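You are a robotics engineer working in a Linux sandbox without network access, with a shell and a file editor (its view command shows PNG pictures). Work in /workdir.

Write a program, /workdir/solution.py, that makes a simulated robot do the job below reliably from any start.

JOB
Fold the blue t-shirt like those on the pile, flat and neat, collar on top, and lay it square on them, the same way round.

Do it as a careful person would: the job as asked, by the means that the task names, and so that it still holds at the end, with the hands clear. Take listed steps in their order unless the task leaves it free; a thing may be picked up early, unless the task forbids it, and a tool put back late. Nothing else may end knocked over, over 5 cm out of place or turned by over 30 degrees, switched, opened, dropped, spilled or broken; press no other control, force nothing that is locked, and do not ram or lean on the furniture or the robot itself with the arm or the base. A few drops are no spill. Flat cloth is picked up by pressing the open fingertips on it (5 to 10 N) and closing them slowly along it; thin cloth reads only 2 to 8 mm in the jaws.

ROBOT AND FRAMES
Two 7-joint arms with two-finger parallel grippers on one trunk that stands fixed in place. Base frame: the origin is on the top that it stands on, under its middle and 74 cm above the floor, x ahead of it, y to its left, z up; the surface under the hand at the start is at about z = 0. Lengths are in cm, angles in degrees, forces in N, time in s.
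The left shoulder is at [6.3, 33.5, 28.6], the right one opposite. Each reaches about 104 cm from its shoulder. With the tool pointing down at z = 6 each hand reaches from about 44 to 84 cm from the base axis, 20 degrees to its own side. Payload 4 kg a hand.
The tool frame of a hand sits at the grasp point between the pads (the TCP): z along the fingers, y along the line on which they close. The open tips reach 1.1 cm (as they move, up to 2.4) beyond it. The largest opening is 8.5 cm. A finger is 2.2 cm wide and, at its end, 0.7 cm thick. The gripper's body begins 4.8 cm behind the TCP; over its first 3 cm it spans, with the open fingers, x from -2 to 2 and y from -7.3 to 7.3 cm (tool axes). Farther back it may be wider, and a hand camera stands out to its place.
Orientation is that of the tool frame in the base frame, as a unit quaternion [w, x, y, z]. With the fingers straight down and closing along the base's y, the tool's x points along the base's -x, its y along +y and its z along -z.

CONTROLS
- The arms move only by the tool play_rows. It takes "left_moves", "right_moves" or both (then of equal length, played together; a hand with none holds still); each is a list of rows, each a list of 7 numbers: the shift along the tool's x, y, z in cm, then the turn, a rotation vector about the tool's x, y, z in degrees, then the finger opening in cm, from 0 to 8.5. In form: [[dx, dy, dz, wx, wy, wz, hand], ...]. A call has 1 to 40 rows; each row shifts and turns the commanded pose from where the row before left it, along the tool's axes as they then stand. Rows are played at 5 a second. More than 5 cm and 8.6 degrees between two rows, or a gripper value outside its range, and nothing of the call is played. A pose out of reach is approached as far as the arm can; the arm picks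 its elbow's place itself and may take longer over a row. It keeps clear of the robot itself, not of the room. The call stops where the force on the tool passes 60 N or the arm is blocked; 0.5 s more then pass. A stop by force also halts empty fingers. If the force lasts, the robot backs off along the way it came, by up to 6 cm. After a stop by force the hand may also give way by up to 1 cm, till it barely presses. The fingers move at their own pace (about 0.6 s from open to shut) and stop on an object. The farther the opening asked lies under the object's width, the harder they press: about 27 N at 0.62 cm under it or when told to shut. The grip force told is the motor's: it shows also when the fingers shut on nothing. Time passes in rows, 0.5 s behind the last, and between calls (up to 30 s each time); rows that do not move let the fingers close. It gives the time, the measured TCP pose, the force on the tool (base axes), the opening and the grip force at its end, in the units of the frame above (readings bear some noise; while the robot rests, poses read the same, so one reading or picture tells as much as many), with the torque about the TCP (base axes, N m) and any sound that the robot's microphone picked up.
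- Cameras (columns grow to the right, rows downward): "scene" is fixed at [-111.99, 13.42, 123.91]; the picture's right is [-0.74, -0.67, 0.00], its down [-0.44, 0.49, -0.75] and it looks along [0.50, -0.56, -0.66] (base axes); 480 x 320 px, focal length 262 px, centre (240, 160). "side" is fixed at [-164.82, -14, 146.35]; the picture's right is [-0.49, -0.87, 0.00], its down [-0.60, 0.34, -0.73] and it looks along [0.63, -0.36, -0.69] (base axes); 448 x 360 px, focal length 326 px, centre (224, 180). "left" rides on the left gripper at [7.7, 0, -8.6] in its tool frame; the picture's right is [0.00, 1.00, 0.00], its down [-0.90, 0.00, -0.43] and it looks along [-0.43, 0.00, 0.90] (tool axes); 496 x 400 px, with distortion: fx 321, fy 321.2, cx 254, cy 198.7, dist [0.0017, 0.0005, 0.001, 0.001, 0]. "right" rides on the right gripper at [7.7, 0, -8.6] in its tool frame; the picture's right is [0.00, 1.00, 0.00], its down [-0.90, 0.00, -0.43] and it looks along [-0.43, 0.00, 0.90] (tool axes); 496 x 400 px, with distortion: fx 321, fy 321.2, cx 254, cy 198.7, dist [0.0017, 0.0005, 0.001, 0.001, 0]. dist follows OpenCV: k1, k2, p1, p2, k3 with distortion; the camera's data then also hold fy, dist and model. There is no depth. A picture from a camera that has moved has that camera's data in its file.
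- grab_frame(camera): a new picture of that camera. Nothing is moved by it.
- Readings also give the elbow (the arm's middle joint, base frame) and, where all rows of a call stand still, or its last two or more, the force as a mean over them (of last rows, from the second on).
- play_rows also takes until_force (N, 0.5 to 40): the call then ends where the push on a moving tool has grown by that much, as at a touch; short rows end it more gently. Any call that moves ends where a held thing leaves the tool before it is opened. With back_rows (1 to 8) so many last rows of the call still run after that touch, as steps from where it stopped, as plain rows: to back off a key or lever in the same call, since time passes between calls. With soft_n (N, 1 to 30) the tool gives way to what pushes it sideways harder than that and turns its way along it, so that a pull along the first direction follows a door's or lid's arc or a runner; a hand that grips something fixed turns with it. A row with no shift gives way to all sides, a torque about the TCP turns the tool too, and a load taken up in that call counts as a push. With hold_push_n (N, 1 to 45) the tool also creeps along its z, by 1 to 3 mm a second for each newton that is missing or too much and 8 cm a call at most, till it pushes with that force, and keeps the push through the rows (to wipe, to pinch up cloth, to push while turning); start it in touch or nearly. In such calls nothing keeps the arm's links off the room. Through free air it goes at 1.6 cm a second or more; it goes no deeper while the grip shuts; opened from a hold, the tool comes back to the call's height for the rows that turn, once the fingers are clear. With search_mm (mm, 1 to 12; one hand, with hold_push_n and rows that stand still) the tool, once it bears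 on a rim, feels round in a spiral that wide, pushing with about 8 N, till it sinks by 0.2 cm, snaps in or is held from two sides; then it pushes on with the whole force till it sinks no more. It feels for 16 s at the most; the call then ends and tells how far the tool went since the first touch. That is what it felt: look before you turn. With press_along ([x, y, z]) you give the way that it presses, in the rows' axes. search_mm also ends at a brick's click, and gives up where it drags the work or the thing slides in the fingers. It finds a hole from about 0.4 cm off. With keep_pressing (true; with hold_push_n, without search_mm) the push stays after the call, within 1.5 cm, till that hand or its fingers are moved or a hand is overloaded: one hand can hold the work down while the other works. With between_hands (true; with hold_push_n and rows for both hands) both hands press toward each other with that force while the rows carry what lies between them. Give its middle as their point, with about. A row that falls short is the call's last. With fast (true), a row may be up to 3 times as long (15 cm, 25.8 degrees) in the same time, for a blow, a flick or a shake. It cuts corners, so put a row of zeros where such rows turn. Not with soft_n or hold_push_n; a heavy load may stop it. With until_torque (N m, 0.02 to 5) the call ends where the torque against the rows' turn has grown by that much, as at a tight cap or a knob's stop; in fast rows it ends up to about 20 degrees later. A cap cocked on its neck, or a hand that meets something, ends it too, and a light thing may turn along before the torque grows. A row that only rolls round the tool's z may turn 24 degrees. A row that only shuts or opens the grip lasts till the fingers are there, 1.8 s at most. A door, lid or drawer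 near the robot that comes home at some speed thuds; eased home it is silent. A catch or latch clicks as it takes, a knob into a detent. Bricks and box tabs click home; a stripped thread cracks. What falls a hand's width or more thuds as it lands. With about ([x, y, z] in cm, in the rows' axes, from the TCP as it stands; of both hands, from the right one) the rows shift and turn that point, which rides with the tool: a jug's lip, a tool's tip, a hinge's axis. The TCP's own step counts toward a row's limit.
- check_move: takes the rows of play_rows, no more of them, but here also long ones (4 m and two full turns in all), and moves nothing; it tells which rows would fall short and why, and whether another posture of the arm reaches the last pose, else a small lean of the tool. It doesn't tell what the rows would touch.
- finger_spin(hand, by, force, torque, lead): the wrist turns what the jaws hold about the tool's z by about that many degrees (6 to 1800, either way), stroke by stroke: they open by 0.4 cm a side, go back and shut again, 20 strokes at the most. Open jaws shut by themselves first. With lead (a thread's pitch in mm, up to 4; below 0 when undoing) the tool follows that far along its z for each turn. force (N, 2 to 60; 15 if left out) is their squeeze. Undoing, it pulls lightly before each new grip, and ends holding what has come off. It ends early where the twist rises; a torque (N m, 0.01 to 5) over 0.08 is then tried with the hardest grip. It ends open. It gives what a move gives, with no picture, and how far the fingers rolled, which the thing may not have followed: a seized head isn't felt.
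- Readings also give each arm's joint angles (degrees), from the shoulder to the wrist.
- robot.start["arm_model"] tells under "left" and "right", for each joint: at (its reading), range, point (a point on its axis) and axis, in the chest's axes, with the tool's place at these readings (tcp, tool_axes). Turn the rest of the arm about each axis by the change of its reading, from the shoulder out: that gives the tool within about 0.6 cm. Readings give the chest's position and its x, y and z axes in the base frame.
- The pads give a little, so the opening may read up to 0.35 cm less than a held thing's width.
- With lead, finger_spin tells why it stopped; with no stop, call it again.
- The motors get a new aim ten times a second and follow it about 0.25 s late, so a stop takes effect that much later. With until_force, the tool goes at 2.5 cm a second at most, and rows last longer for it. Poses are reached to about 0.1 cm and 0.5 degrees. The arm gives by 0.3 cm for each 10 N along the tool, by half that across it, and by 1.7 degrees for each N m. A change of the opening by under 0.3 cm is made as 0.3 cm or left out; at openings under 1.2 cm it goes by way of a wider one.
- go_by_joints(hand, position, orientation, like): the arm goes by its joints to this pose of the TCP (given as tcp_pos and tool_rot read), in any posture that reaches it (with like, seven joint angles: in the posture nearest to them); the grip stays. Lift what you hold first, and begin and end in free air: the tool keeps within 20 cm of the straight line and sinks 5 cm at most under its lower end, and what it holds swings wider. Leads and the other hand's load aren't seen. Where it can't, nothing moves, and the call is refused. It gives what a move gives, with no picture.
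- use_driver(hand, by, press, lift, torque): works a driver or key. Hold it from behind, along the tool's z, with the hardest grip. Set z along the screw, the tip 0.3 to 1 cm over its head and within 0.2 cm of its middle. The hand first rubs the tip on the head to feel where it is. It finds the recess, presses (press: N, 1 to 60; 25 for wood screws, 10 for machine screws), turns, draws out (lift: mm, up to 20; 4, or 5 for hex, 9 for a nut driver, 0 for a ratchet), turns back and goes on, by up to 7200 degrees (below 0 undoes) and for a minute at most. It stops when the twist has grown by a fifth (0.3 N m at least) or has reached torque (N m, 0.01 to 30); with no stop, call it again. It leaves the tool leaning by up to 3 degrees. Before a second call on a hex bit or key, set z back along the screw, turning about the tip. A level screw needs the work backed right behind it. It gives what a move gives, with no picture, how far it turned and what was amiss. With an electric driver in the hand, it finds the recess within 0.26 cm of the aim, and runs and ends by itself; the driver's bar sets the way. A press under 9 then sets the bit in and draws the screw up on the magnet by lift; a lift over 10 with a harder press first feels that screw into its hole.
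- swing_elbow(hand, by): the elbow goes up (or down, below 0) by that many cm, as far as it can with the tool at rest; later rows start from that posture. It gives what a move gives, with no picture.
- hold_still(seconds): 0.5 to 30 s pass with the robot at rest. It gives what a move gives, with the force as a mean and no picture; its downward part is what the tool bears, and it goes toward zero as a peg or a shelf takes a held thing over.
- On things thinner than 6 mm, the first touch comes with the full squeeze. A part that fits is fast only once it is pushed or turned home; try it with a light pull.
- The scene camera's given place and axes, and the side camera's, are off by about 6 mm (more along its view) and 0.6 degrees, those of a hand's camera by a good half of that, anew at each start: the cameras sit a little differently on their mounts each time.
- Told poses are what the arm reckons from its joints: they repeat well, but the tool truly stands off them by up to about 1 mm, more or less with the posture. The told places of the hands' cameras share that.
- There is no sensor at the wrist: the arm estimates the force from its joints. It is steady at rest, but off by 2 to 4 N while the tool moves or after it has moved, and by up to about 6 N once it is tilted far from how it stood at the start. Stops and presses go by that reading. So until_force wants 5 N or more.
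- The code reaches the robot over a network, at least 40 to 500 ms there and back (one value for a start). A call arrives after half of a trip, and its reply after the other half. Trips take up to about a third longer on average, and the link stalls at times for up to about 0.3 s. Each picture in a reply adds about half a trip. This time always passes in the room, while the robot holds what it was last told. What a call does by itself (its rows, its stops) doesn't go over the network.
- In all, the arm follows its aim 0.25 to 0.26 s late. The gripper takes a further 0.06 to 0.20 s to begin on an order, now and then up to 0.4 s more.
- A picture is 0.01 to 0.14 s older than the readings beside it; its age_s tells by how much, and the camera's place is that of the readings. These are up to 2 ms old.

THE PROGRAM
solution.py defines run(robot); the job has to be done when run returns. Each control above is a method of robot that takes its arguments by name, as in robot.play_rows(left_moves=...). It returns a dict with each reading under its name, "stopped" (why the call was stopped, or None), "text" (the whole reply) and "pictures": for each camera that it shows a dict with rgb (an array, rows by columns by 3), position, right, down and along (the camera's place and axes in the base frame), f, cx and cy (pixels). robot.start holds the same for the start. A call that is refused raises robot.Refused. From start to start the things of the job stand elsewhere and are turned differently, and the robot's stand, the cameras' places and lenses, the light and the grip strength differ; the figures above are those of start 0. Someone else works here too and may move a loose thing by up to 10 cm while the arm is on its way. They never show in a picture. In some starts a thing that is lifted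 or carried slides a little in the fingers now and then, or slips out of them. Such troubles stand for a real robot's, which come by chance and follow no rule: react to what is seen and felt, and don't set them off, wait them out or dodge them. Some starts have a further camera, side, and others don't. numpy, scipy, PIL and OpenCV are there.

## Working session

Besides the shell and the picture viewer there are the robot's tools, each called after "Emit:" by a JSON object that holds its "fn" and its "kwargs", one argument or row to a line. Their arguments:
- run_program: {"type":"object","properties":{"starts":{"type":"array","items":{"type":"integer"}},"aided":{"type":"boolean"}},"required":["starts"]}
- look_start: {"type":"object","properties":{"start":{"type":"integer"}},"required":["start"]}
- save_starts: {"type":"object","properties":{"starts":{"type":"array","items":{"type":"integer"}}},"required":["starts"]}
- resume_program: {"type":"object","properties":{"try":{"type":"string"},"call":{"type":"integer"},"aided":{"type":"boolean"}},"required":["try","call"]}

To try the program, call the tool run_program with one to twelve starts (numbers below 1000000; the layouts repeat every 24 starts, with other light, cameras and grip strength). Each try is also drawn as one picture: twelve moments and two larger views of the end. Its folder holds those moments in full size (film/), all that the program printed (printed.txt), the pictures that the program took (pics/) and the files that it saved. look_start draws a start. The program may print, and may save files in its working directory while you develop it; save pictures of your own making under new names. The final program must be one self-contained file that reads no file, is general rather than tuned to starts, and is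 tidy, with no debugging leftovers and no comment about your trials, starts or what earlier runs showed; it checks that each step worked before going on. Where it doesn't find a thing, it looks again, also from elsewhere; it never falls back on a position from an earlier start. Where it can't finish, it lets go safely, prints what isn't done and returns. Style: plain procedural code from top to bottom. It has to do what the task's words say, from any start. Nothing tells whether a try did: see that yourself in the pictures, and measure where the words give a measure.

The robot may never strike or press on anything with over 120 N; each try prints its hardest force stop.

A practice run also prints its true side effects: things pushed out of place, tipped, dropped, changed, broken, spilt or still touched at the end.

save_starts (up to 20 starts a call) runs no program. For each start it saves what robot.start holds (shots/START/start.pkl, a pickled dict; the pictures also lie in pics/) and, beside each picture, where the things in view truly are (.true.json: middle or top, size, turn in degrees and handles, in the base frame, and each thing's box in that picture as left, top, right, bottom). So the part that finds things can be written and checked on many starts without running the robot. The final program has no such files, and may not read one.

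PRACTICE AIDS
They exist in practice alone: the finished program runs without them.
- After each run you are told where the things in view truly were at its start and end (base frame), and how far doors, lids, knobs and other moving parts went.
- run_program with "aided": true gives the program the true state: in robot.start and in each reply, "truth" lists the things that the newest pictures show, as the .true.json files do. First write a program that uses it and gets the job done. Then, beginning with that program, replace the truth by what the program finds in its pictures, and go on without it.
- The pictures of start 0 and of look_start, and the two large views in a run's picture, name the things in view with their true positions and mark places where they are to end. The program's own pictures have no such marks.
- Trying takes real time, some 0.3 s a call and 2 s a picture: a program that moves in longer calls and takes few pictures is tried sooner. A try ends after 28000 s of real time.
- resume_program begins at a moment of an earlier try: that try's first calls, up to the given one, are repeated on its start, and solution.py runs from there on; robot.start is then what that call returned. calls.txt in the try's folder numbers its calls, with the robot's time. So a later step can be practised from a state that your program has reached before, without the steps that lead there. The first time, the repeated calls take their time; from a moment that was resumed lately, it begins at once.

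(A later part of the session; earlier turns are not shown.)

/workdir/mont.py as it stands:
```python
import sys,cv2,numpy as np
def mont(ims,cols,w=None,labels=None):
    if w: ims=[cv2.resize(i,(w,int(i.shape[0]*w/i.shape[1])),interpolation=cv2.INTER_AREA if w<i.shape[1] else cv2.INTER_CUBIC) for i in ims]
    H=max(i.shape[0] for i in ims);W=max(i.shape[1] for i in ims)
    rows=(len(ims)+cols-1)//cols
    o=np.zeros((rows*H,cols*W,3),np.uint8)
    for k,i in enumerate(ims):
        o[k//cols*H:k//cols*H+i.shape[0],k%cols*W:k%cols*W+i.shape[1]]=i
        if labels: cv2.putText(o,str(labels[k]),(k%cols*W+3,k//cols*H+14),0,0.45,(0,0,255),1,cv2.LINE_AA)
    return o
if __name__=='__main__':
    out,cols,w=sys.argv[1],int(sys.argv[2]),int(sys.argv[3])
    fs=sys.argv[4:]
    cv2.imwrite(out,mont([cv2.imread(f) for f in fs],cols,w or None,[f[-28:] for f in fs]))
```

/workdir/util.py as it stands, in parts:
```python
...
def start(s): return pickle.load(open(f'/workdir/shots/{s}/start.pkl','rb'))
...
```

View /workdir/v/a.png

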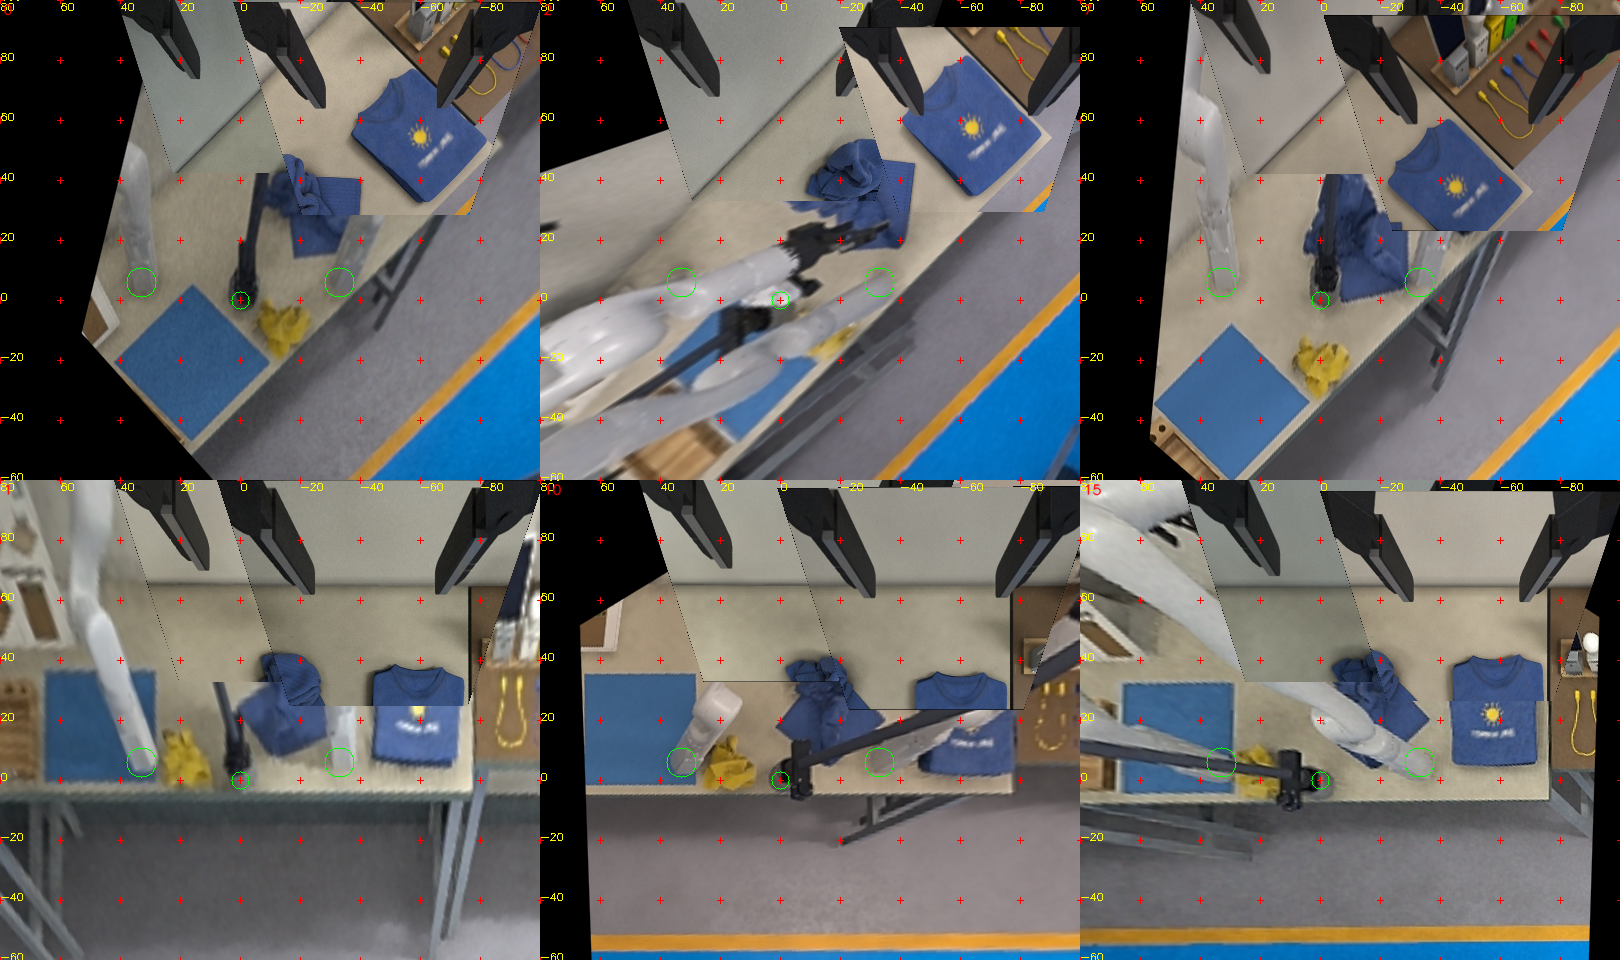

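```bash
cd /workdir; cat > lib0.py <<'E'
import time, pickle
import numpy as np, cv2
from scipy.spatial.transform import Rotation as Rot, Slerp
S = {}
def upd(r):
    for h in ('left','right'):
        if h+'_tcp_pos' in r:
            q=r[h+'_tool_rot']
            S[h]=(np.array(r[h+'_tcp_pos'],float),Rot.from_quat([q[1],q[2],q[3],q[0]]))
    S['last']=r
    return r
def init(robot):
    S['robot']=robot; upd(robot.start); S['t0']=time.time()
    S['open']={h:(8.5 if robot.start[h+'_opening']>8 else 0.0 if robot.start[h+'_opening']<1.5 else robot.start[h+'_opening']) for h in ('left','right')}
def down(yaw=0,tilt=0,roll=0):
    return Rot.from_euler('z',yaw,degrees=True)*Rot.from_euler('y',180+tilt,degrees=True)*Rot.from_euler('x',roll,degrees=True)
def log(tag,r=None):
    r=r or S['last']
    print(f"[{time.time()-S['t0']:.0f}s t={r.get('t')}] {tag} stop={r['stopped']}",*[f"{h[0]}:{r[h+'_tcp_pos']} F{r[h+'_ft_force']} o{r[h+'_opening']} g{r[h+'_grip_force']}" for h in ('left','right') if h+'_tcp_pos' in r],flush=True)
def rows_for(h,poses,opens):
    p,R=S[h];out=[]
    for (q,Q),o in zip(poses,opens):
        out.append([*map(float,R.inv().apply(q-p)),*map(float,(R.inv()*Q).as_rotvec(degrees=True)),float(o)]);p,R=q,Q
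    return out
def play(paths,opens=None,**kw):
    n=len(next(iter(paths.values())))
    for i in range(0,n,40):
        a={}
        for h,ps in paths.items():
            o=(opens or {}).get(h,S['open'][h]); o=[o]*n if np.isscalar(o) else o
            a[h+'_moves']=rows_for(h,ps[i:i+40],o[i:i+40]); S['open'][h]=o[min(n,i+40)-1]
        r=upd(S['robot'].play_rows(**a,**kw))
        if r['stopped']: break
    return r
def path(ways,step=4.5,turn=8.0):
    hs=list(ways);cur={h:S[h] for h in hs};out={h:[] for h in hs}
    for k in range(len(ways[hs[0]])):
        tg={}
        for h in hs:
            w=ways[h][k]
            tg[h]=(np.array(w[0],float),w[1]) if len(w)==2 else (np.array(w,float),cur[h][1])
        n=max(1,*[int(np.ceil(max(np.linalg.norm(tg[h][0]-cur[h][0])/step,np.degrees((cur[h][1].inv()*tg[h][1]).magnitude())/turn))) for h in hs])
        for h in hs:
            rv=(cur[h][1].inv()*tg[h][1]).as_rotvec()
            out[h]+=[(cur[h][0]+(tg[h][0]-cur[h][0])*i/n,cur[h][1]*Rot.from_rotvec(rv*i/n)) for i in range(1,n+1)]
        cur=tg
    return out
def go(step=4.5,opens=None,kw={},**ways):
    r=play(path(ways,step),opens,**kw);log('go');return r
def grab(c):
    r=S['robot'].grab_frame(camera=c);log('grab '+c,r)
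    for t in r.get('truth',[]) if isinstance(r.get('truth',[]),list) else []:
        if t['name']=='blue t-shirt': print('   ',t)
    return r['pictures'][c]
E
cat lib0.py > solution.py; cat >> solution.py <<'E'
def run(robot):
    init(robot)
    print(robot.start.keys()); print(robot.start.get('truth'))
    r=go(right=[([40,-45,45],down(0,20)),([36,-28,45],down(0,25))],left=[([45,5,40],down()),([40,15,40],down())])
    print(r['text']); print(r.keys(), r['pictures'].keys())
    grab('right')
    go(right=[([36,-28,25],down(0,25))])
    grab('right')
    r=go(right=[([32,-30,14],down(0,10))])
    grab('right')
    r=robot.hold_still(seconds=5);log('hold',r)
    r=robot.check_move(right_moves=[[0,0,10,0,0,0,8],[0,0,-100,0,0,0,8]]);print(r)
    import os; print(os.getcwd(),os.listdir('.'))
E
```

```text
(no output)
```

Emit:
{"fn": "run_program", "kwargs": {
  "starts": [0],
  "aided": true
}}

```text
start 0: the program ran to its end; ended at 12 s after 8 calls; force stops 0; side effects: none; picture: runs/003_start0/film.png
truly, at the start (base frame, cm): blue t-shirt middle [32.8, -20.2, 3.3], its own corners (two of the hem, then the upper outer ends) [[40.0, -40.8, 0.2], [12.1, -16.6, 0.2], [34.7, -7.3, 0.1], [42.3, -17.0, 0.1]], the middle of its top edge [35.7, -17.9, 7.3], 25% lying open; folded blue t-shirt middle [53.4, -58.2, 2.9], turned -44.0 degrees; folded blue t-shirt middle [54.3, -56.6, 0.9], turned -46.0 degrees
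truly, at the end (base frame, cm): blue t-shirt middle [32.8, -20.2, 3.3], its own corners (two of the hem, then the upper outer ends) [[40.0, -40.8, 0.2], [12.1, -16.6, 0.2], [34.7, -7.3, 0.1], [42.3, -17.0, 0.1]], the middle of its top edge [35.7, -17.9, 7.3], 25% lying open; folded blue t-shirt middle [54.3, -56.6, 0.9], turned -46.0 degrees; folded blue t-shirt middle [53.4, -58.2, 2.9], turned -44.0 degrees
) dict_keys([])
[2s t=None] grab right stop=None
    {'name': 'blue t-shirt', 'centre': [32.8, -20.2, 3.3], 'corners': [[15.0, -38.8, 1.8], [40.0, -40.8, 0.2], [43.3, -13.4, 5.5], [12.1, -16.6, 0.2]], 'top_z': 13.2, 'own_corners': [[40.0, -40.8, 0.2], [12.1, -16.6, 0.2], [34.7, -7.3, 0.1], [42.3, -17.0, 0.1]], 'lies_open': 0.25, 'neck': [35.7, -17.9, 7.3]}
[3s t=4.0] go stop=None l:[45.02, 5.0, 39.95] F[1.3, 0.0, 0.8] o8.51 g0.1 r:[36.0, -27.91, 24.98] F[-1.1, 0.2, 0.3] o8.51 g0.1
[3s t=None] grab right stop=None
    {'name': 'blue t-shirt', 'centre': [32.8, -20.2, 3.3], 'corners': [[15.0, -38.8, 1.8], [40.0, -40.8, 0.2], [43.3, -13.4, 5.5], [12.1, -16.6, 0.2]], 'top_z': 13.2, 'own_corners': [[40.0, -40.8, 0.2], [12.1, -16.6, 0.2], [34.7, -7.3, 0.1], [42.3, -17.0, 0.1]], 'lies_open': 0.25, 'neck': [35.7, -17.9, 7.3]}
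[4s t=5.5] go stop=None l:[45.02, 4.99, 39.94] F[1.3, 0.0, 0.5] o8.51 g0.0 r:[32.03, -30.06, 14.1] F[1.1, 2.1, 0.5] o8.51 g0.0
[5s t=None] grab right stop=None
    {'name': 'blue t-shirt', 'centre': [32.8, -20.2, 3.3], 'corners': [[15.0, -38.8, 1.8], [40.0, -40.8, 0.2], [43.3, -13.4, 5.5], [12.1, -16.6, 0.2]], 'top_z': 13.2, 'own_corners': [[40.0, -40.8, 0.2], [12.1, -16.6, 0.2], [34.7, -7.3, 0.1], [42.3, -17.0, 0.1]], 'lies_open': 0.25, 'neck': [35.7, -17.9, 7.3]}
[7s t=11.4] hold stop=None l:[45.01, 4.99, 39.94] F[1.2, 0.1, 0.6] o8.51 g0.1 r:[31.98, -30.02, 14.09] F[1.2, 2.6, 0.3] o8.51 g0.1
{'stopped': None, 'text': 'right hand would fall short: row 2 (row 2: joint 6, 7 at its end (1 is at the shoulder); short by 54.6 cm and 1.0 degrees; no clear posture reaches the last pose from here)', 'right hand would fall short': 'row 2 (row 2: joint 6, 7 at its end (1 is at the shoulder); short by 54.6 cm and 1.0 degrees; no clear posture reaches the last pose from here)', 'truth': [{'name': 'blue t-shirt', 'centre': [32.8, -20.2, 3.3], 'corners': [[15.0, -38.8, 1.8], [40.0, -40.8, 0.2], [43.3, -13.4, 5.5], [12.1, -16.6, 0.2]], 'top_z': 13.2, 'own_corners': [[40.0, -40.8, 0.2], [12.1, -16.6, 0.2], [34.7, -7.3, 0.1], [42.3, -17.0, 0.1]], 'lies_open': 0.25, 'neck': [35.7, -17.9, 7.3]}, {'name': 'folded blue t-shirt', 'centre': [54.3, -56.6, 0.9], 'size': [28.6, 37.2, 2.0], 'yaw': -46.0, 'tilt': 0, 'foot_top_z': [-0.4, 2.2]}, {'name': 'folded blue t-shirt', 'centre': [53.4, -58.2, 2.9], 'size': [28.6, 37.2, 2.0], 'yaw': -44.0, 'tilt': 0, 'foot_top_z': [2.0, 3.9]}], 'pictures': {}}
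/workdir/runs/003_start0 ['.link', 'solution.py', 'printed.txt', 'pics']
```

```bash
cd /workdir; ls -R runs/003_start0 | head -50; cut -c1-400 runs/003_start0/printed.txt | head -40; cat runs/003_start0/calls.txt | cut -c1-200; python3 mont.py v/a.png 3 660 runs/003_start0/pics/*right.png
```

```text
runs/003_start0:
calls.txt
film
film.png
pics
printed.txt
solution.py

runs/003_start0/film:
00_0s.png
01_0s.png
02_6s.png
03_6s.png
04_6s.png
05_6s.png
06_11s.png
07_11s.png
08_11s.png
09_11s.png
10_12s.png
11_12s.png

runs/003_start0/pics:
000_left.json
000_left.png
000_right.json
000_right.png
000_scene.json
000_scene.png
000_side.json
000_side.png
002_right.json
002_right.png
004_right.json
004_right.png
007_right.json
007_right.png
dict_keys(['stopped', 'text', 't', 'left_tcp_pos', 'left_tool_rot', 'left_ft_force', 'left_ft_torque', 'left_opening', 'left_grip_force', 'left_joint angles', 'left_elbow', 'right_tcp_pos', 'right_tool_rot', 'right_ft_force', 'right_ft_torque', 'right_opening', 'right_grip_force', 'right_joint angles', 'right_elbow', 'chest position', 'chest axes', 'truth', 'pictures', 'arm_model'])
[{'name': 'blue t-shirt', 'centre': [32.8, -20.2, 3.3], 'corners': [[15.0, -38.8, 1.8], [40.0, -40.8, 0.2], [43.3, -13.4, 5.5], [12.1, -16.6, 0.2]], 'top_z': 13.2, 'own_corners': [[40.0, -40.8, 0.2], [12.1, -16.6, 0.2], [34.7, -7.3, 0.1], [42.3, -17.0, 0.1]], 'lies_open': 0.25, 'neck': [35.7, -17.9, 7.3]}, {'name': 'folded blue t-shirt', 'centre': [53.4, -58.2, 2.9], 'size': [28.6, 37.2, 2.0], 'ya
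[1s t=1.9] go stop=None l:[45.0, 5.01, 39.97] F[1.3, -0.1, 0.7] o8.51 g0.2 r:[40.05, -45.18, 44.17] F[0.5, 0.6, -0.5] o8.51 g0.1
t: 1.9
left_tcp_pos: [45.0, 5.01, 39.97]
left_tool_rot: [0.001, 0.0, 1.0, -0.001]
left_ft_force: [1.3, -0.1, 0.7]
left_ft_torque: [-0.02, -0.01, -0.2]
left_opening: 8.51
left_grip_force: 0.2
left_joint angles: [29.5, 24.0, -10.7, 59.4, 4.4, 96.9, 141.2]
left_elbow: [21.1, 25.1, 67.11]
right_tcp_pos: [40.05, -45.18, 44.17]
right_tool_rot: [-0.161, 0.0, 0.987, -0.001]
right_ft_force: [0.5, 0.6, -0.5]
right_ft_torque: [-0.22, 0.34, -0.06]
right_opening: 8.51
right_grip_force: 0.1
right_joint angles: [1.0, 20.9, 28.1, 60.5, -1.5, 117.5, -153.6]
right_elbow: [21.3, -33.3, 67.8]
right hand out of reach, approached as far as the arm can: row 4 (row 4: joint 6 at its end (1 is at the shoulder); short by 0.9 cm and 2.0 degrees)
left joints allow a turn about the tool's z of: [40.0, -340.0]
right joints allow a turn about the tool's z of: [20.0, -340.0]
chest position: [-0.01, 0.02, 28.59]
chest axes: [[1.0, 0.0, 0.0], [0.0, 1.0, 0.0], [0.0, 0.0, 1.0]]
dict_keys(['stopped', 'text', 't', 'left_tcp_pos', 'left_tool_rot', 'left_ft_force', 'left_ft_torque', 'left_opening', 'left_grip_force', 'left_joint angles', 'left_elbow', 'right_tcp_pos', 'right_tool_rot', 'right_ft_force', 'right_ft_torque', 'right_opening', 'right_grip_force', 'right_joint angles', 'right_elbow', 'right hand out of reach, approached as far as the arm can', "left joints allow a
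[2s t=None] grab right stop=None
    {'name': 'blue t-shirt', 'centre': [32.8, -20.2, 3.3], 'corners': [[15.0, -38.8, 1.8], [40.0, -40.8, 0.2], [43.3, -13.4, 5.5], [12.1, -16.6, 0.2]], 'top_z': 13.2, 'own_corners': [[40.0, -40.8, 0.2], [12.1, -16.6, 0.2], [34.7, -7.3, 0.1], [42.3, -17.0, 0.1]], 'lies_open': 0.25, 'neck': [35.7, -17.9, 7.3]}
[3s t=4.0] go stop=None l:[45.02, 5.0, 39.95] F[1.3, 0.0, 0.8] o8.51 g0.1 r:[36.0, -27.91, 24.98] F[-1.1, 0.2, 0.3] o8.51 g0.1
[3s t=None] grab right stop=None
    {'name': 'blue t-shirt', 'centre': [32.8, -20.2, 3.3], 'corners': [[15.0, -38.8, 1.8], [40.0, -40.8, 0.2], [43.3, -13.4, 5.5], [12.1, -16.6, 0.2]], 'top_z': 13.2, 'own_corners': [[40.0, -40.8, 0.2], [12.1, -16.6, 0.2], [34.7, -7.3, 0.1], [42.3, -17.0, 0.1]], 'lies_open': 0.25, 'neck': [35.7, -17.9, 7.3]}
[4s t=5.5] go stop=None l:[45.02, 4.99, 39.94] F[1.3, 0.0, 0.5] o8.51 g0.0 r:[32.03, -30.06, 14.1] F[1.1, 2.1, 0.5] o8.51 g0.0
[5s t=None] grab right stop=None
    {'name': 'blue t-shirt', 'centre': [32.8, -20.2, 3.3], 'corners': [[15.0, -38.8, 1.8], [40.0, -40.8, 0.2], [43.3, -13.4, 5.5], [12.1, -16.6, 0.2]], 'top_z': 13.2, 'own_corners': [[40.0, -40.8, 0.2], [12.1, -16.6, 0.2], [34.7, -7.3, 0.1], [42.3, -17.0, 0.1]], 'lies_open': 0.25, 'neck': [35.7, -17.9, 7.3]}
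[7s t=11.4] hold stop=None l:[45.01, 4.99, 39.94] F[1.2, 0.1, 0.6] o8.51 g0.1 r:[31.98, -30.02, 14.09] F[1.2, 2.6, 0.3] o8.51 g0.1
{'stopped': None, 'text': 'right hand would fall short: row 2 (row 2: joint 6, 7 at its end (1 is at the shoulder); short by 54.6 cm and 1.0 degrees; no clear posture reaches the last pose from here)', 'right hand would fall short': 'row 2 (row 2: joint 6, 7 at its end (1 is at the shoulder); short by 54.6 cm and 1.0 degrees; no clear posture reaches the last pose from here)', 'truth': [{'name': '
/workdir/runs/003_start0 ['.link', 'solution.py', 'printed.txt', 'pics']
1 1.9 s play_rows
2 2.1 s grab_frame
3 4.0 s play_rows
4 4.2 s grab_frame
5 5.5 s play_rows
6 5.7 s grab_frame
7 11.4 s hold_still
8 11.6 s check_move
```

View /workdir/v/a.png

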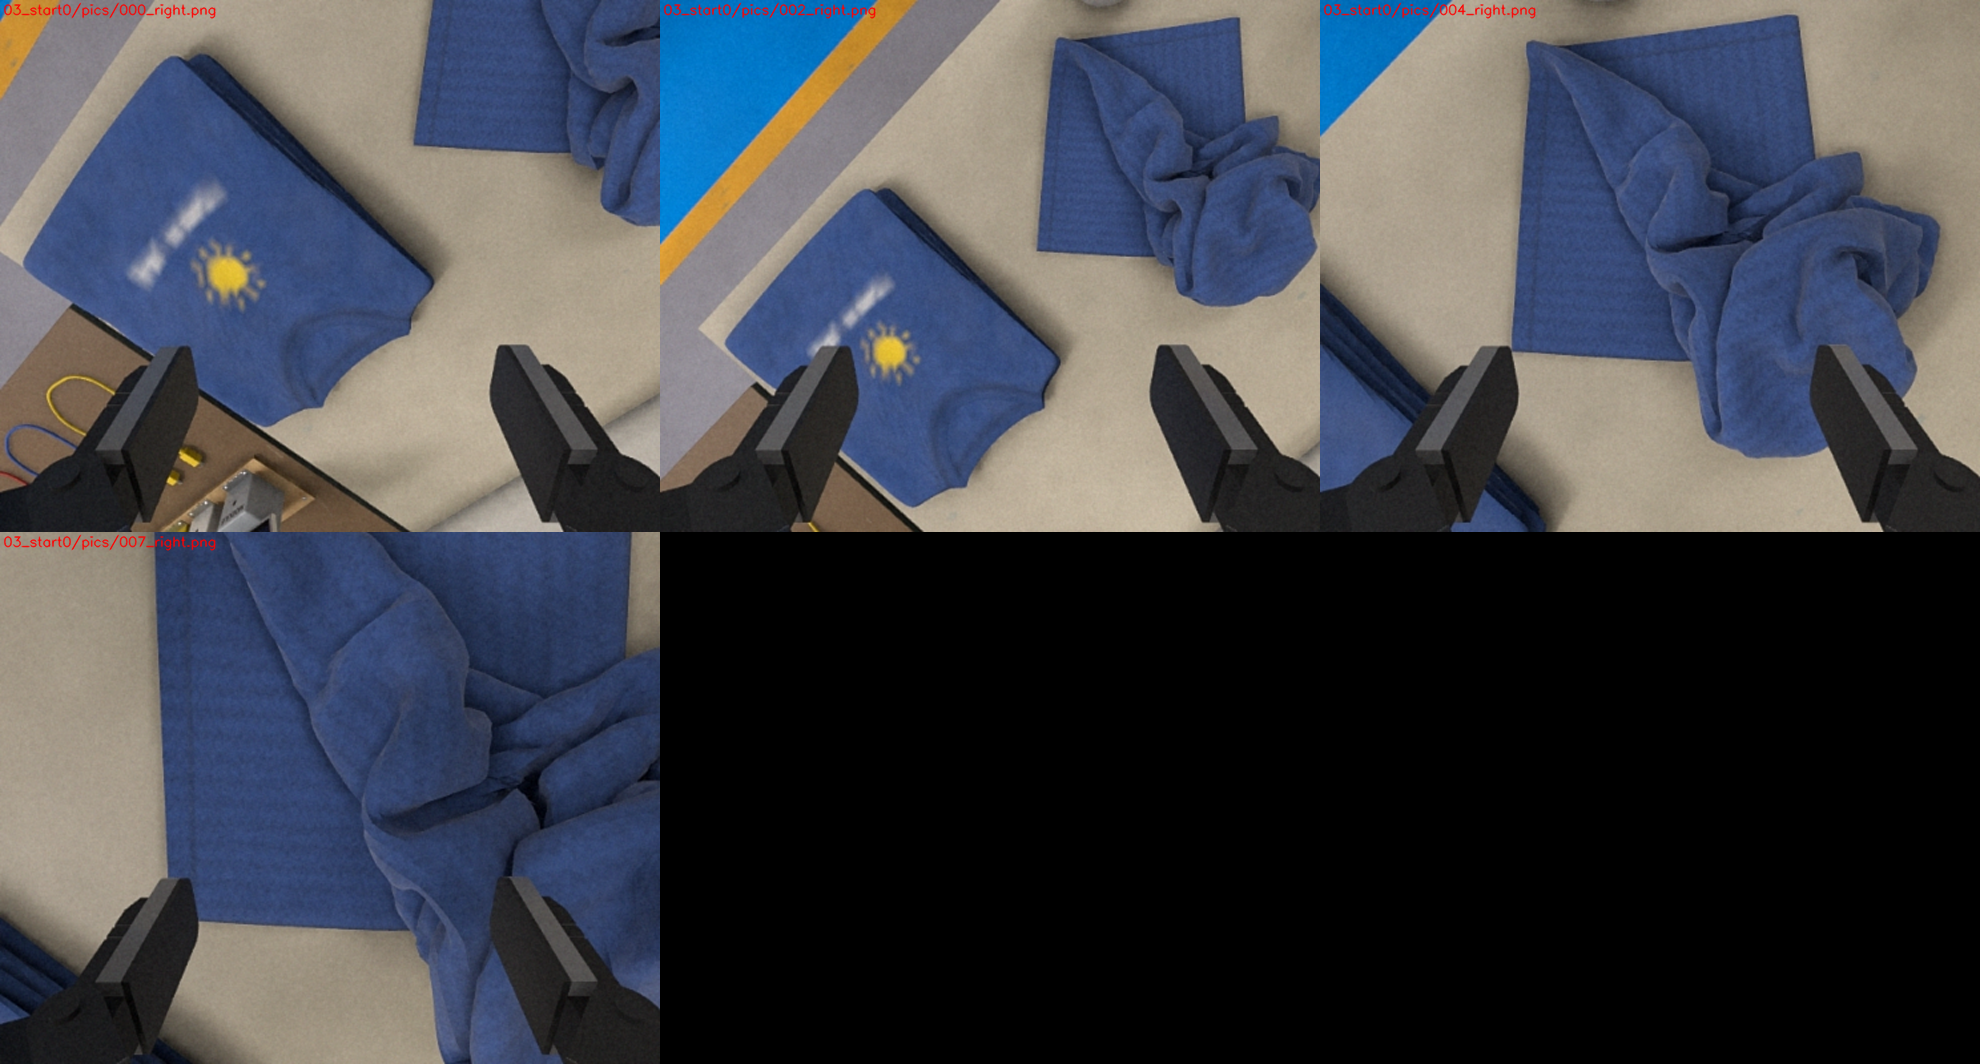

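View /workdir/runs/003_start0/film.png

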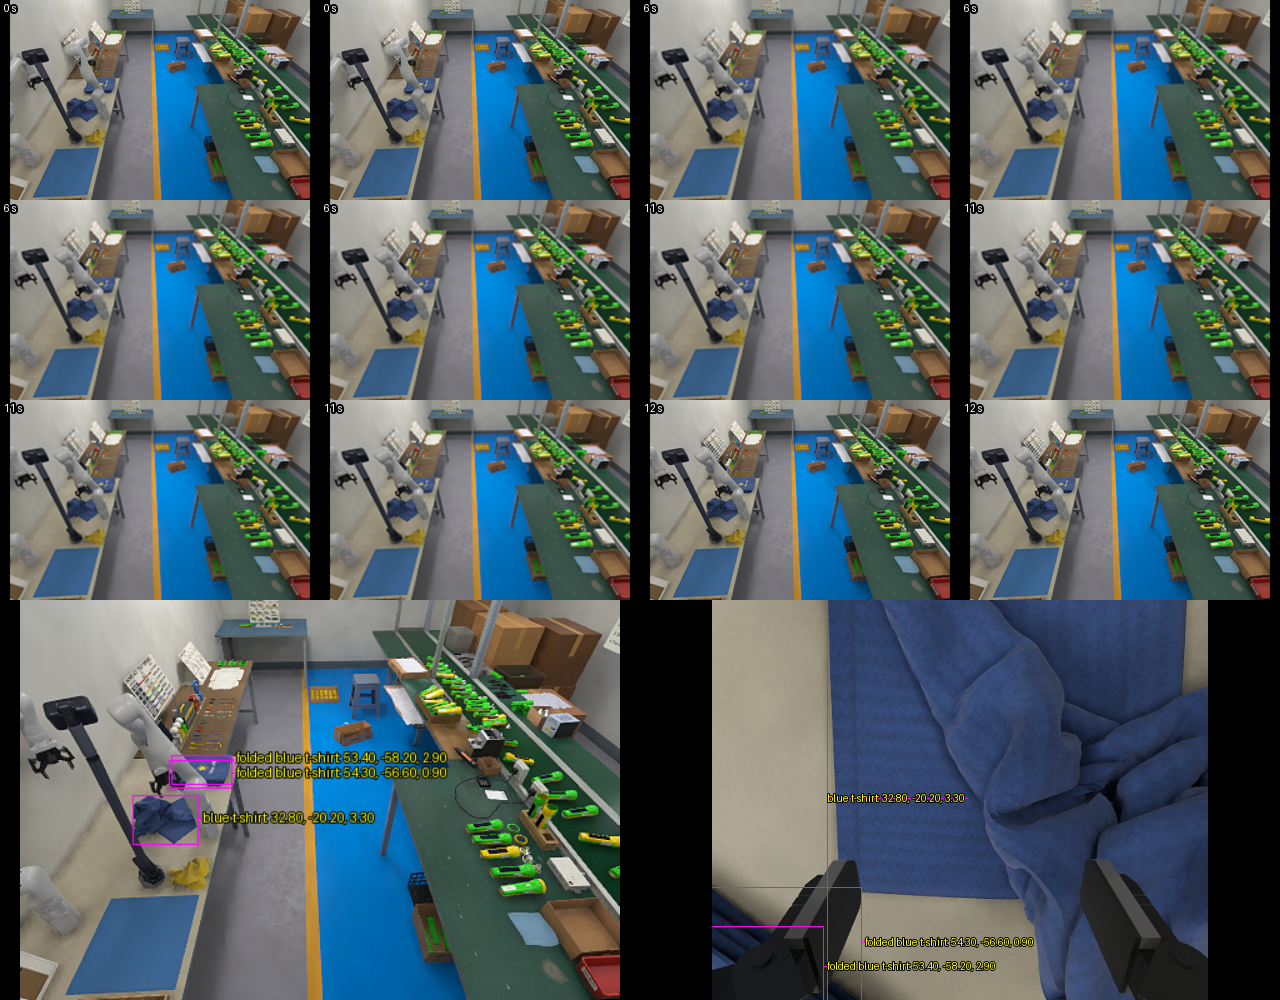

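```bash
cd /workdir; python3 - <<'E'
s=open('lib0.py').read()
s=s.replace("""        if t['name']=='blue t-shirt': print('   ',t)""","""        if t['name']=='blue t-shirt': print('   own',t['own_corners'],'neck',t['neck'],'open',t['lies_open'],'top',t['top_z'])""")
s=s.replace("""for h in ('left','right') if h+'_tcp_pos' in r],flush=True)""","""for h in ('left','right') if h+'_tcp_pos' in r],*[f'{k}: {v}' for k,v in r.items() if 'reach' in k or 'sound' in k or 'short' in k],flush=True)""")
s+='''
def joints():
    r=S['last'];print('   J',r['left_joint angles'],r['left_elbow'],r['right_joint angles'],r['right_elbow'])
def pinch(h,o0=4.0,force=7,n=6):
    r=upd(S['robot'].play_rows(**{h+'_moves':[[0,0,0,0,0,0,o0]]*4},hold_push_n=force));log('press')
    r=upd(S['robot'].play_rows(**{h+'_moves':[[0,0,0,0,0,0,o0*(1-i/n)] for i in range(1,n+1)]+[[0]*7]*2},hold_push_n=force));log('pinch')
    S['open'][h]=0
    return r
'''
open('lib0.py','w').write(s)
E
cat lib0.py > solution.py; cat >> solution.py <<'E'
def run(robot):
    init(robot)
    go(right=[([40,-45,25],down(45)),([37.5,-38,15],down(90))],left=[([45,0,30],down(0)),([30,-8,25],down(0))],opens={'left':4,'right':4});joints()
    go(right=[([37.5,-38,8],down(90)),([37.5,-38,3],down(90))],left=[([15,-19.5,20],down(0)),([15,-19.5,3],down(0))]);joints()
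    grab('left');grab('right')
    pinch('right');print(S['last']['text']);grab('right')
    pinch('left');grab('left')
    go(right=[([37.5,-38,10],down(90))],left=[([15,-19.5,10],down(0))])
    grab('left');grab('right');grab('scene')
    go(right=[([42,-38,30],down(90)),([45,-35,55],down(90))],left=[([22,-15,30],down(0)),([25,5,55],down(0))]);joints()
    grab('left');grab('right');grab('scene');grab('side')
E
```

```text
(no output)
```

Emit:
{"fn": "run_program", "kwargs": {
  "starts": [24],
  "aided": true
}}

```text
start 24: the program ran to its end; ended at 26 s after 19 calls; force stops 0; side effects: works tee is still touched; picture: runs/004_start24/film.png
truly, at the start (base frame, cm): blue t-shirt middle [32.8, -20.2, 3.3], its own corners (two of the hem, then the upper outer ends) [[40.0, -40.8, 0.2], [12.1, -16.6, 0.2], [34.7, -7.3, 0.1], [42.3, -17.0, 0.1]], the middle of its top edge [35.7, -17.9, 7.3], 25% lying open; folded blue t-shirt middle [53.4, -58.2, 2.9], turned -44.0 degrees; folded blue t-shirt middle [54.3, -56.6, 0.9], turned -46.0 degrees
truly, at the end (base frame, cm): blue t-shirt middle [36.8, -12.5, 19.9], its own corners (two of the hem, then the upper outer ends) [[46.2, -37.7, 49.8], [22.5, 4.5, 50.1], [23.8, -2.1, 0.1], [44.2, -24.1, 0.1]], the middle of its top edge [39.8, -7.7, 2.3], 17% lying open
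], [0.0, 1.0, -0.0001], [-0.0001, 0.0001, 1.0]]
[46s t=None] grab right stop=None
   own [[39.2, -39.9, 1.0], [12.1, -16.6, 0.2], [34.7, -7.3, 0.1], [42.3, -17.0, 0.1]] neck [35.7, -17.9, 7.3] open 0.25 top 13.2
[55s t=16.3] press stop=None l:[15.04, -19.58, 2.49] F[0.8, 2.3, 6.1] o4.0 g0.7 r:[37.42, -37.96, 2.64] F[-0.7, -0.1, 6.4] o0.36 g10.5
[74s t=20.1] pinch stop=None l:[15.09, -19.71, 2.71] F[-0.8, -2.1, 6.2] o0.36 g30.0 r:[37.42, -37.96, 2.64] F[-0.7, 0.0, 6.3] o0.36 g10.0
[75s t=None] grab left stop=None
   own [[39.2, -39.9, 1.0], [12.9, -18.2, 1.2], [34.7, -7.3, 0.1], [42.3, -17.0, 0.1]] neck [35.7, -17.9, 7.3] open 0.24 top 13.1
[83s t=21.3] go stop=None l:[14.92, -19.35, 9.64] F[1.8, -1.1, 0.3] o0.36 g29.4 r:[37.42, -37.99, 9.82] F[-0.9, -0.4, -0.3] o0.36 g10.4
[85s t=None] grab left stop=None
   own [[39.1, -40.2, 7.2], [12.6, -17.6, 7.3], [34.7, -7.3, 0.1], [42.3, -17.0, 0.1]] neck [35.8, -18.1, 7.2] open 0.24 top 13.1
[87s t=None] grab right stop=None
   own [[39.1, -40.2, 7.2], [12.6, -17.6, 7.3], [34.7, -7.3, 0.2], [42.3, -17.0, 0.1]] neck [35.9, -18.1, 7.2] open 0.24 top 13.1
[89s t=None] grab scene stop=None
   own [[39.1, -40.2, 7.2], [12.6, -17.6, 7.3], [34.7, -7.3, 0.2], [42.3, -17.0, 0.1]] neck [35.9, -18.1, 7.2] open 0.24 top 13.1
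[119s t=25.0] go stop=None l:[24.79, 3.92, 53.82] F[1.1, -1.8, -0.6] o0.36 g29.9 r:[44.81, -35.17, 52.83] F[-0.9, 1.0, -0.6] o0.36 g9.8 left hand out of reach, approached as far as the arm can: row 13 (row 13: joint 6 at its end (1 is at the shoulder); short by 1.6 cm and 0.0 degrees) right hand out of reach, approached as far as the arm can: row 13 (row 13: joint 6 at its end (1 is at the shoulder); short by 2.1 cm and 0.0 degrees)
   J [54.4, 9.3, -3.9, 52.9, 1.1, 117.6, 122.2] [10.41, 27.78, 70.1] [-4.1, 15.1, -1.0, 47.3, 0.1, 117.4, -86.5] [16.9, -34.28, 69.2]
[120s t=None] grab left stop=None
   own [[46.1, -37.6, 49.8], [22.5, 4.5, 50.2], [23.6, -2.4, 0.1], [44.2, -24.1, 0.1]] neck [39.8, -7.7, 2.3] open 0.17 top 52.6
[122s t=None] grab right stop=None
   own [[46.2, -37.7, 49.8], [22.5, 4.5, 50.1], [23.8, -2.2, 0.1], [44.2, -24.1, 0.1]] neck [39.8, -7.7, 2.3] open 0.17 top 52.5
[123s t=None] grab scene stop=None
   own [[46.2, -37.7, 49.8], [22.5, 4.5, 50.1], [23.8, -2.1, 0.1], [44.2, -24.1, 0.1]] neck [39.8, -7.7, 2.3] open 0.17 top 52.5
[124s t=None] grab side stop=None
   own [[46.2, -37.7, 49.8], [22.5, 4.5, 50.1], [23.8, -2.1, 0.1], [44.2, -24.1, 0.1]] neck [39.8, -7.7, 2.3] open 0.17 top 52.5
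```

```bash
cd /workdir; R=runs/004_start24; grep -E '^\[|J ' $R/printed.txt | cut -c1-250 | head -12; ls $R/pics/*.png | tr '\n' ' '; python3 mont.py v/a.png 4 0 $(ls $R/pics/*.png | tail -n +5)
```

```text
[2s t=3.1] go stop=None l:[29.93, -7.96, 25.05] F[1.4, -1.2, 1.4] o3.96 g0.1 r:[37.53, -37.98, 15.01] F[-0.7, 0.0, 1.6] o4.05 g0.1
   J [57.0, 25.2, -3.9, 84.7, 1.8, 70.0, 118.9] [16.2, 18.3, 66.7] [-6.5, 14.7, 3.1, 123.2, -0.9, 41.9, -79.8] [16.63, -34.69, 69.28]
[4s t=5.5] go stop=None l:[15.09, -19.59, 3.02] F[-1.1, -1.3, 1.9] o3.96 g0.0 r:[37.36, -38.0, 2.98] F[0.1, 0.5, 1.3] o4.05 g0.1
   J [77.5, 48.6, -4.4, 87.2, 4.6, 44.4, 96.3] [13.38, 2.28, 56.38] [-7.8, 32.7, 2.0, 130.4, -3.7, 17.2, -77.1] [28.39, -36.59, 63.99]
[6s t=None] grab left stop=None
[7s t=None] grab right stop=None
[12s t=7.3] press stop=None l:[15.09, -19.54, 3.03] F[-0.3, -1.8, 0.4] o3.96 g0.0 r:[37.46, -38.0, 2.54] F[-0.3, 0.1, 2.1] o4.05 g0.2
[44s t=14.7] pinch stop=None l:[15.09, -19.54, 3.03] F[-0.3, -1.8, 0.3] o3.96 g0.0 r:[37.42, -37.96, 2.64] F[-0.9, 0.0, 6.4] o0.36 g10.0
[46s t=None] grab right stop=None
[55s t=16.3] press stop=None l:[15.04, -19.58, 2.49] F[0.8, 2.3, 6.1] o4.0 g0.7 r:[37.42, -37.96, 2.64] F[-0.7, -0.1, 6.4] o0.36 g10.5
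[74s t=20.1] pinch stop=None l:[15.09, -19.71, 2.71] F[-0.8, -2.1, 6.2] o0.36 g30.0 r:[37.42, -37.96, 2.64] F[-0.7, 0.0, 6.3] o0.36 g10.0
[75s t=None] grab left stop=None
runs/004_start24/pics/000_left.png runs/004_start24/pics/000_right.png runs/004_start24/pics/000_scene.png runs/004_start24/pics/000_side.png runs/004_start24/pics/004_left.png runs/004_start24/pics/005_right.png runs/004_start24/pics/009_right.png runs/004_start24/pics/013_left.png runs/004_start24/pics/015_left.png runs/004_start24/pics/016_right.png runs/004_start24/pics/017_scene.png runs/004_start24/pics/019_left.png runs/004_start24/pics/020_right.png runs/004_start24/pics/021_scene.png runs/004_start24/pics/022_side.png 
```

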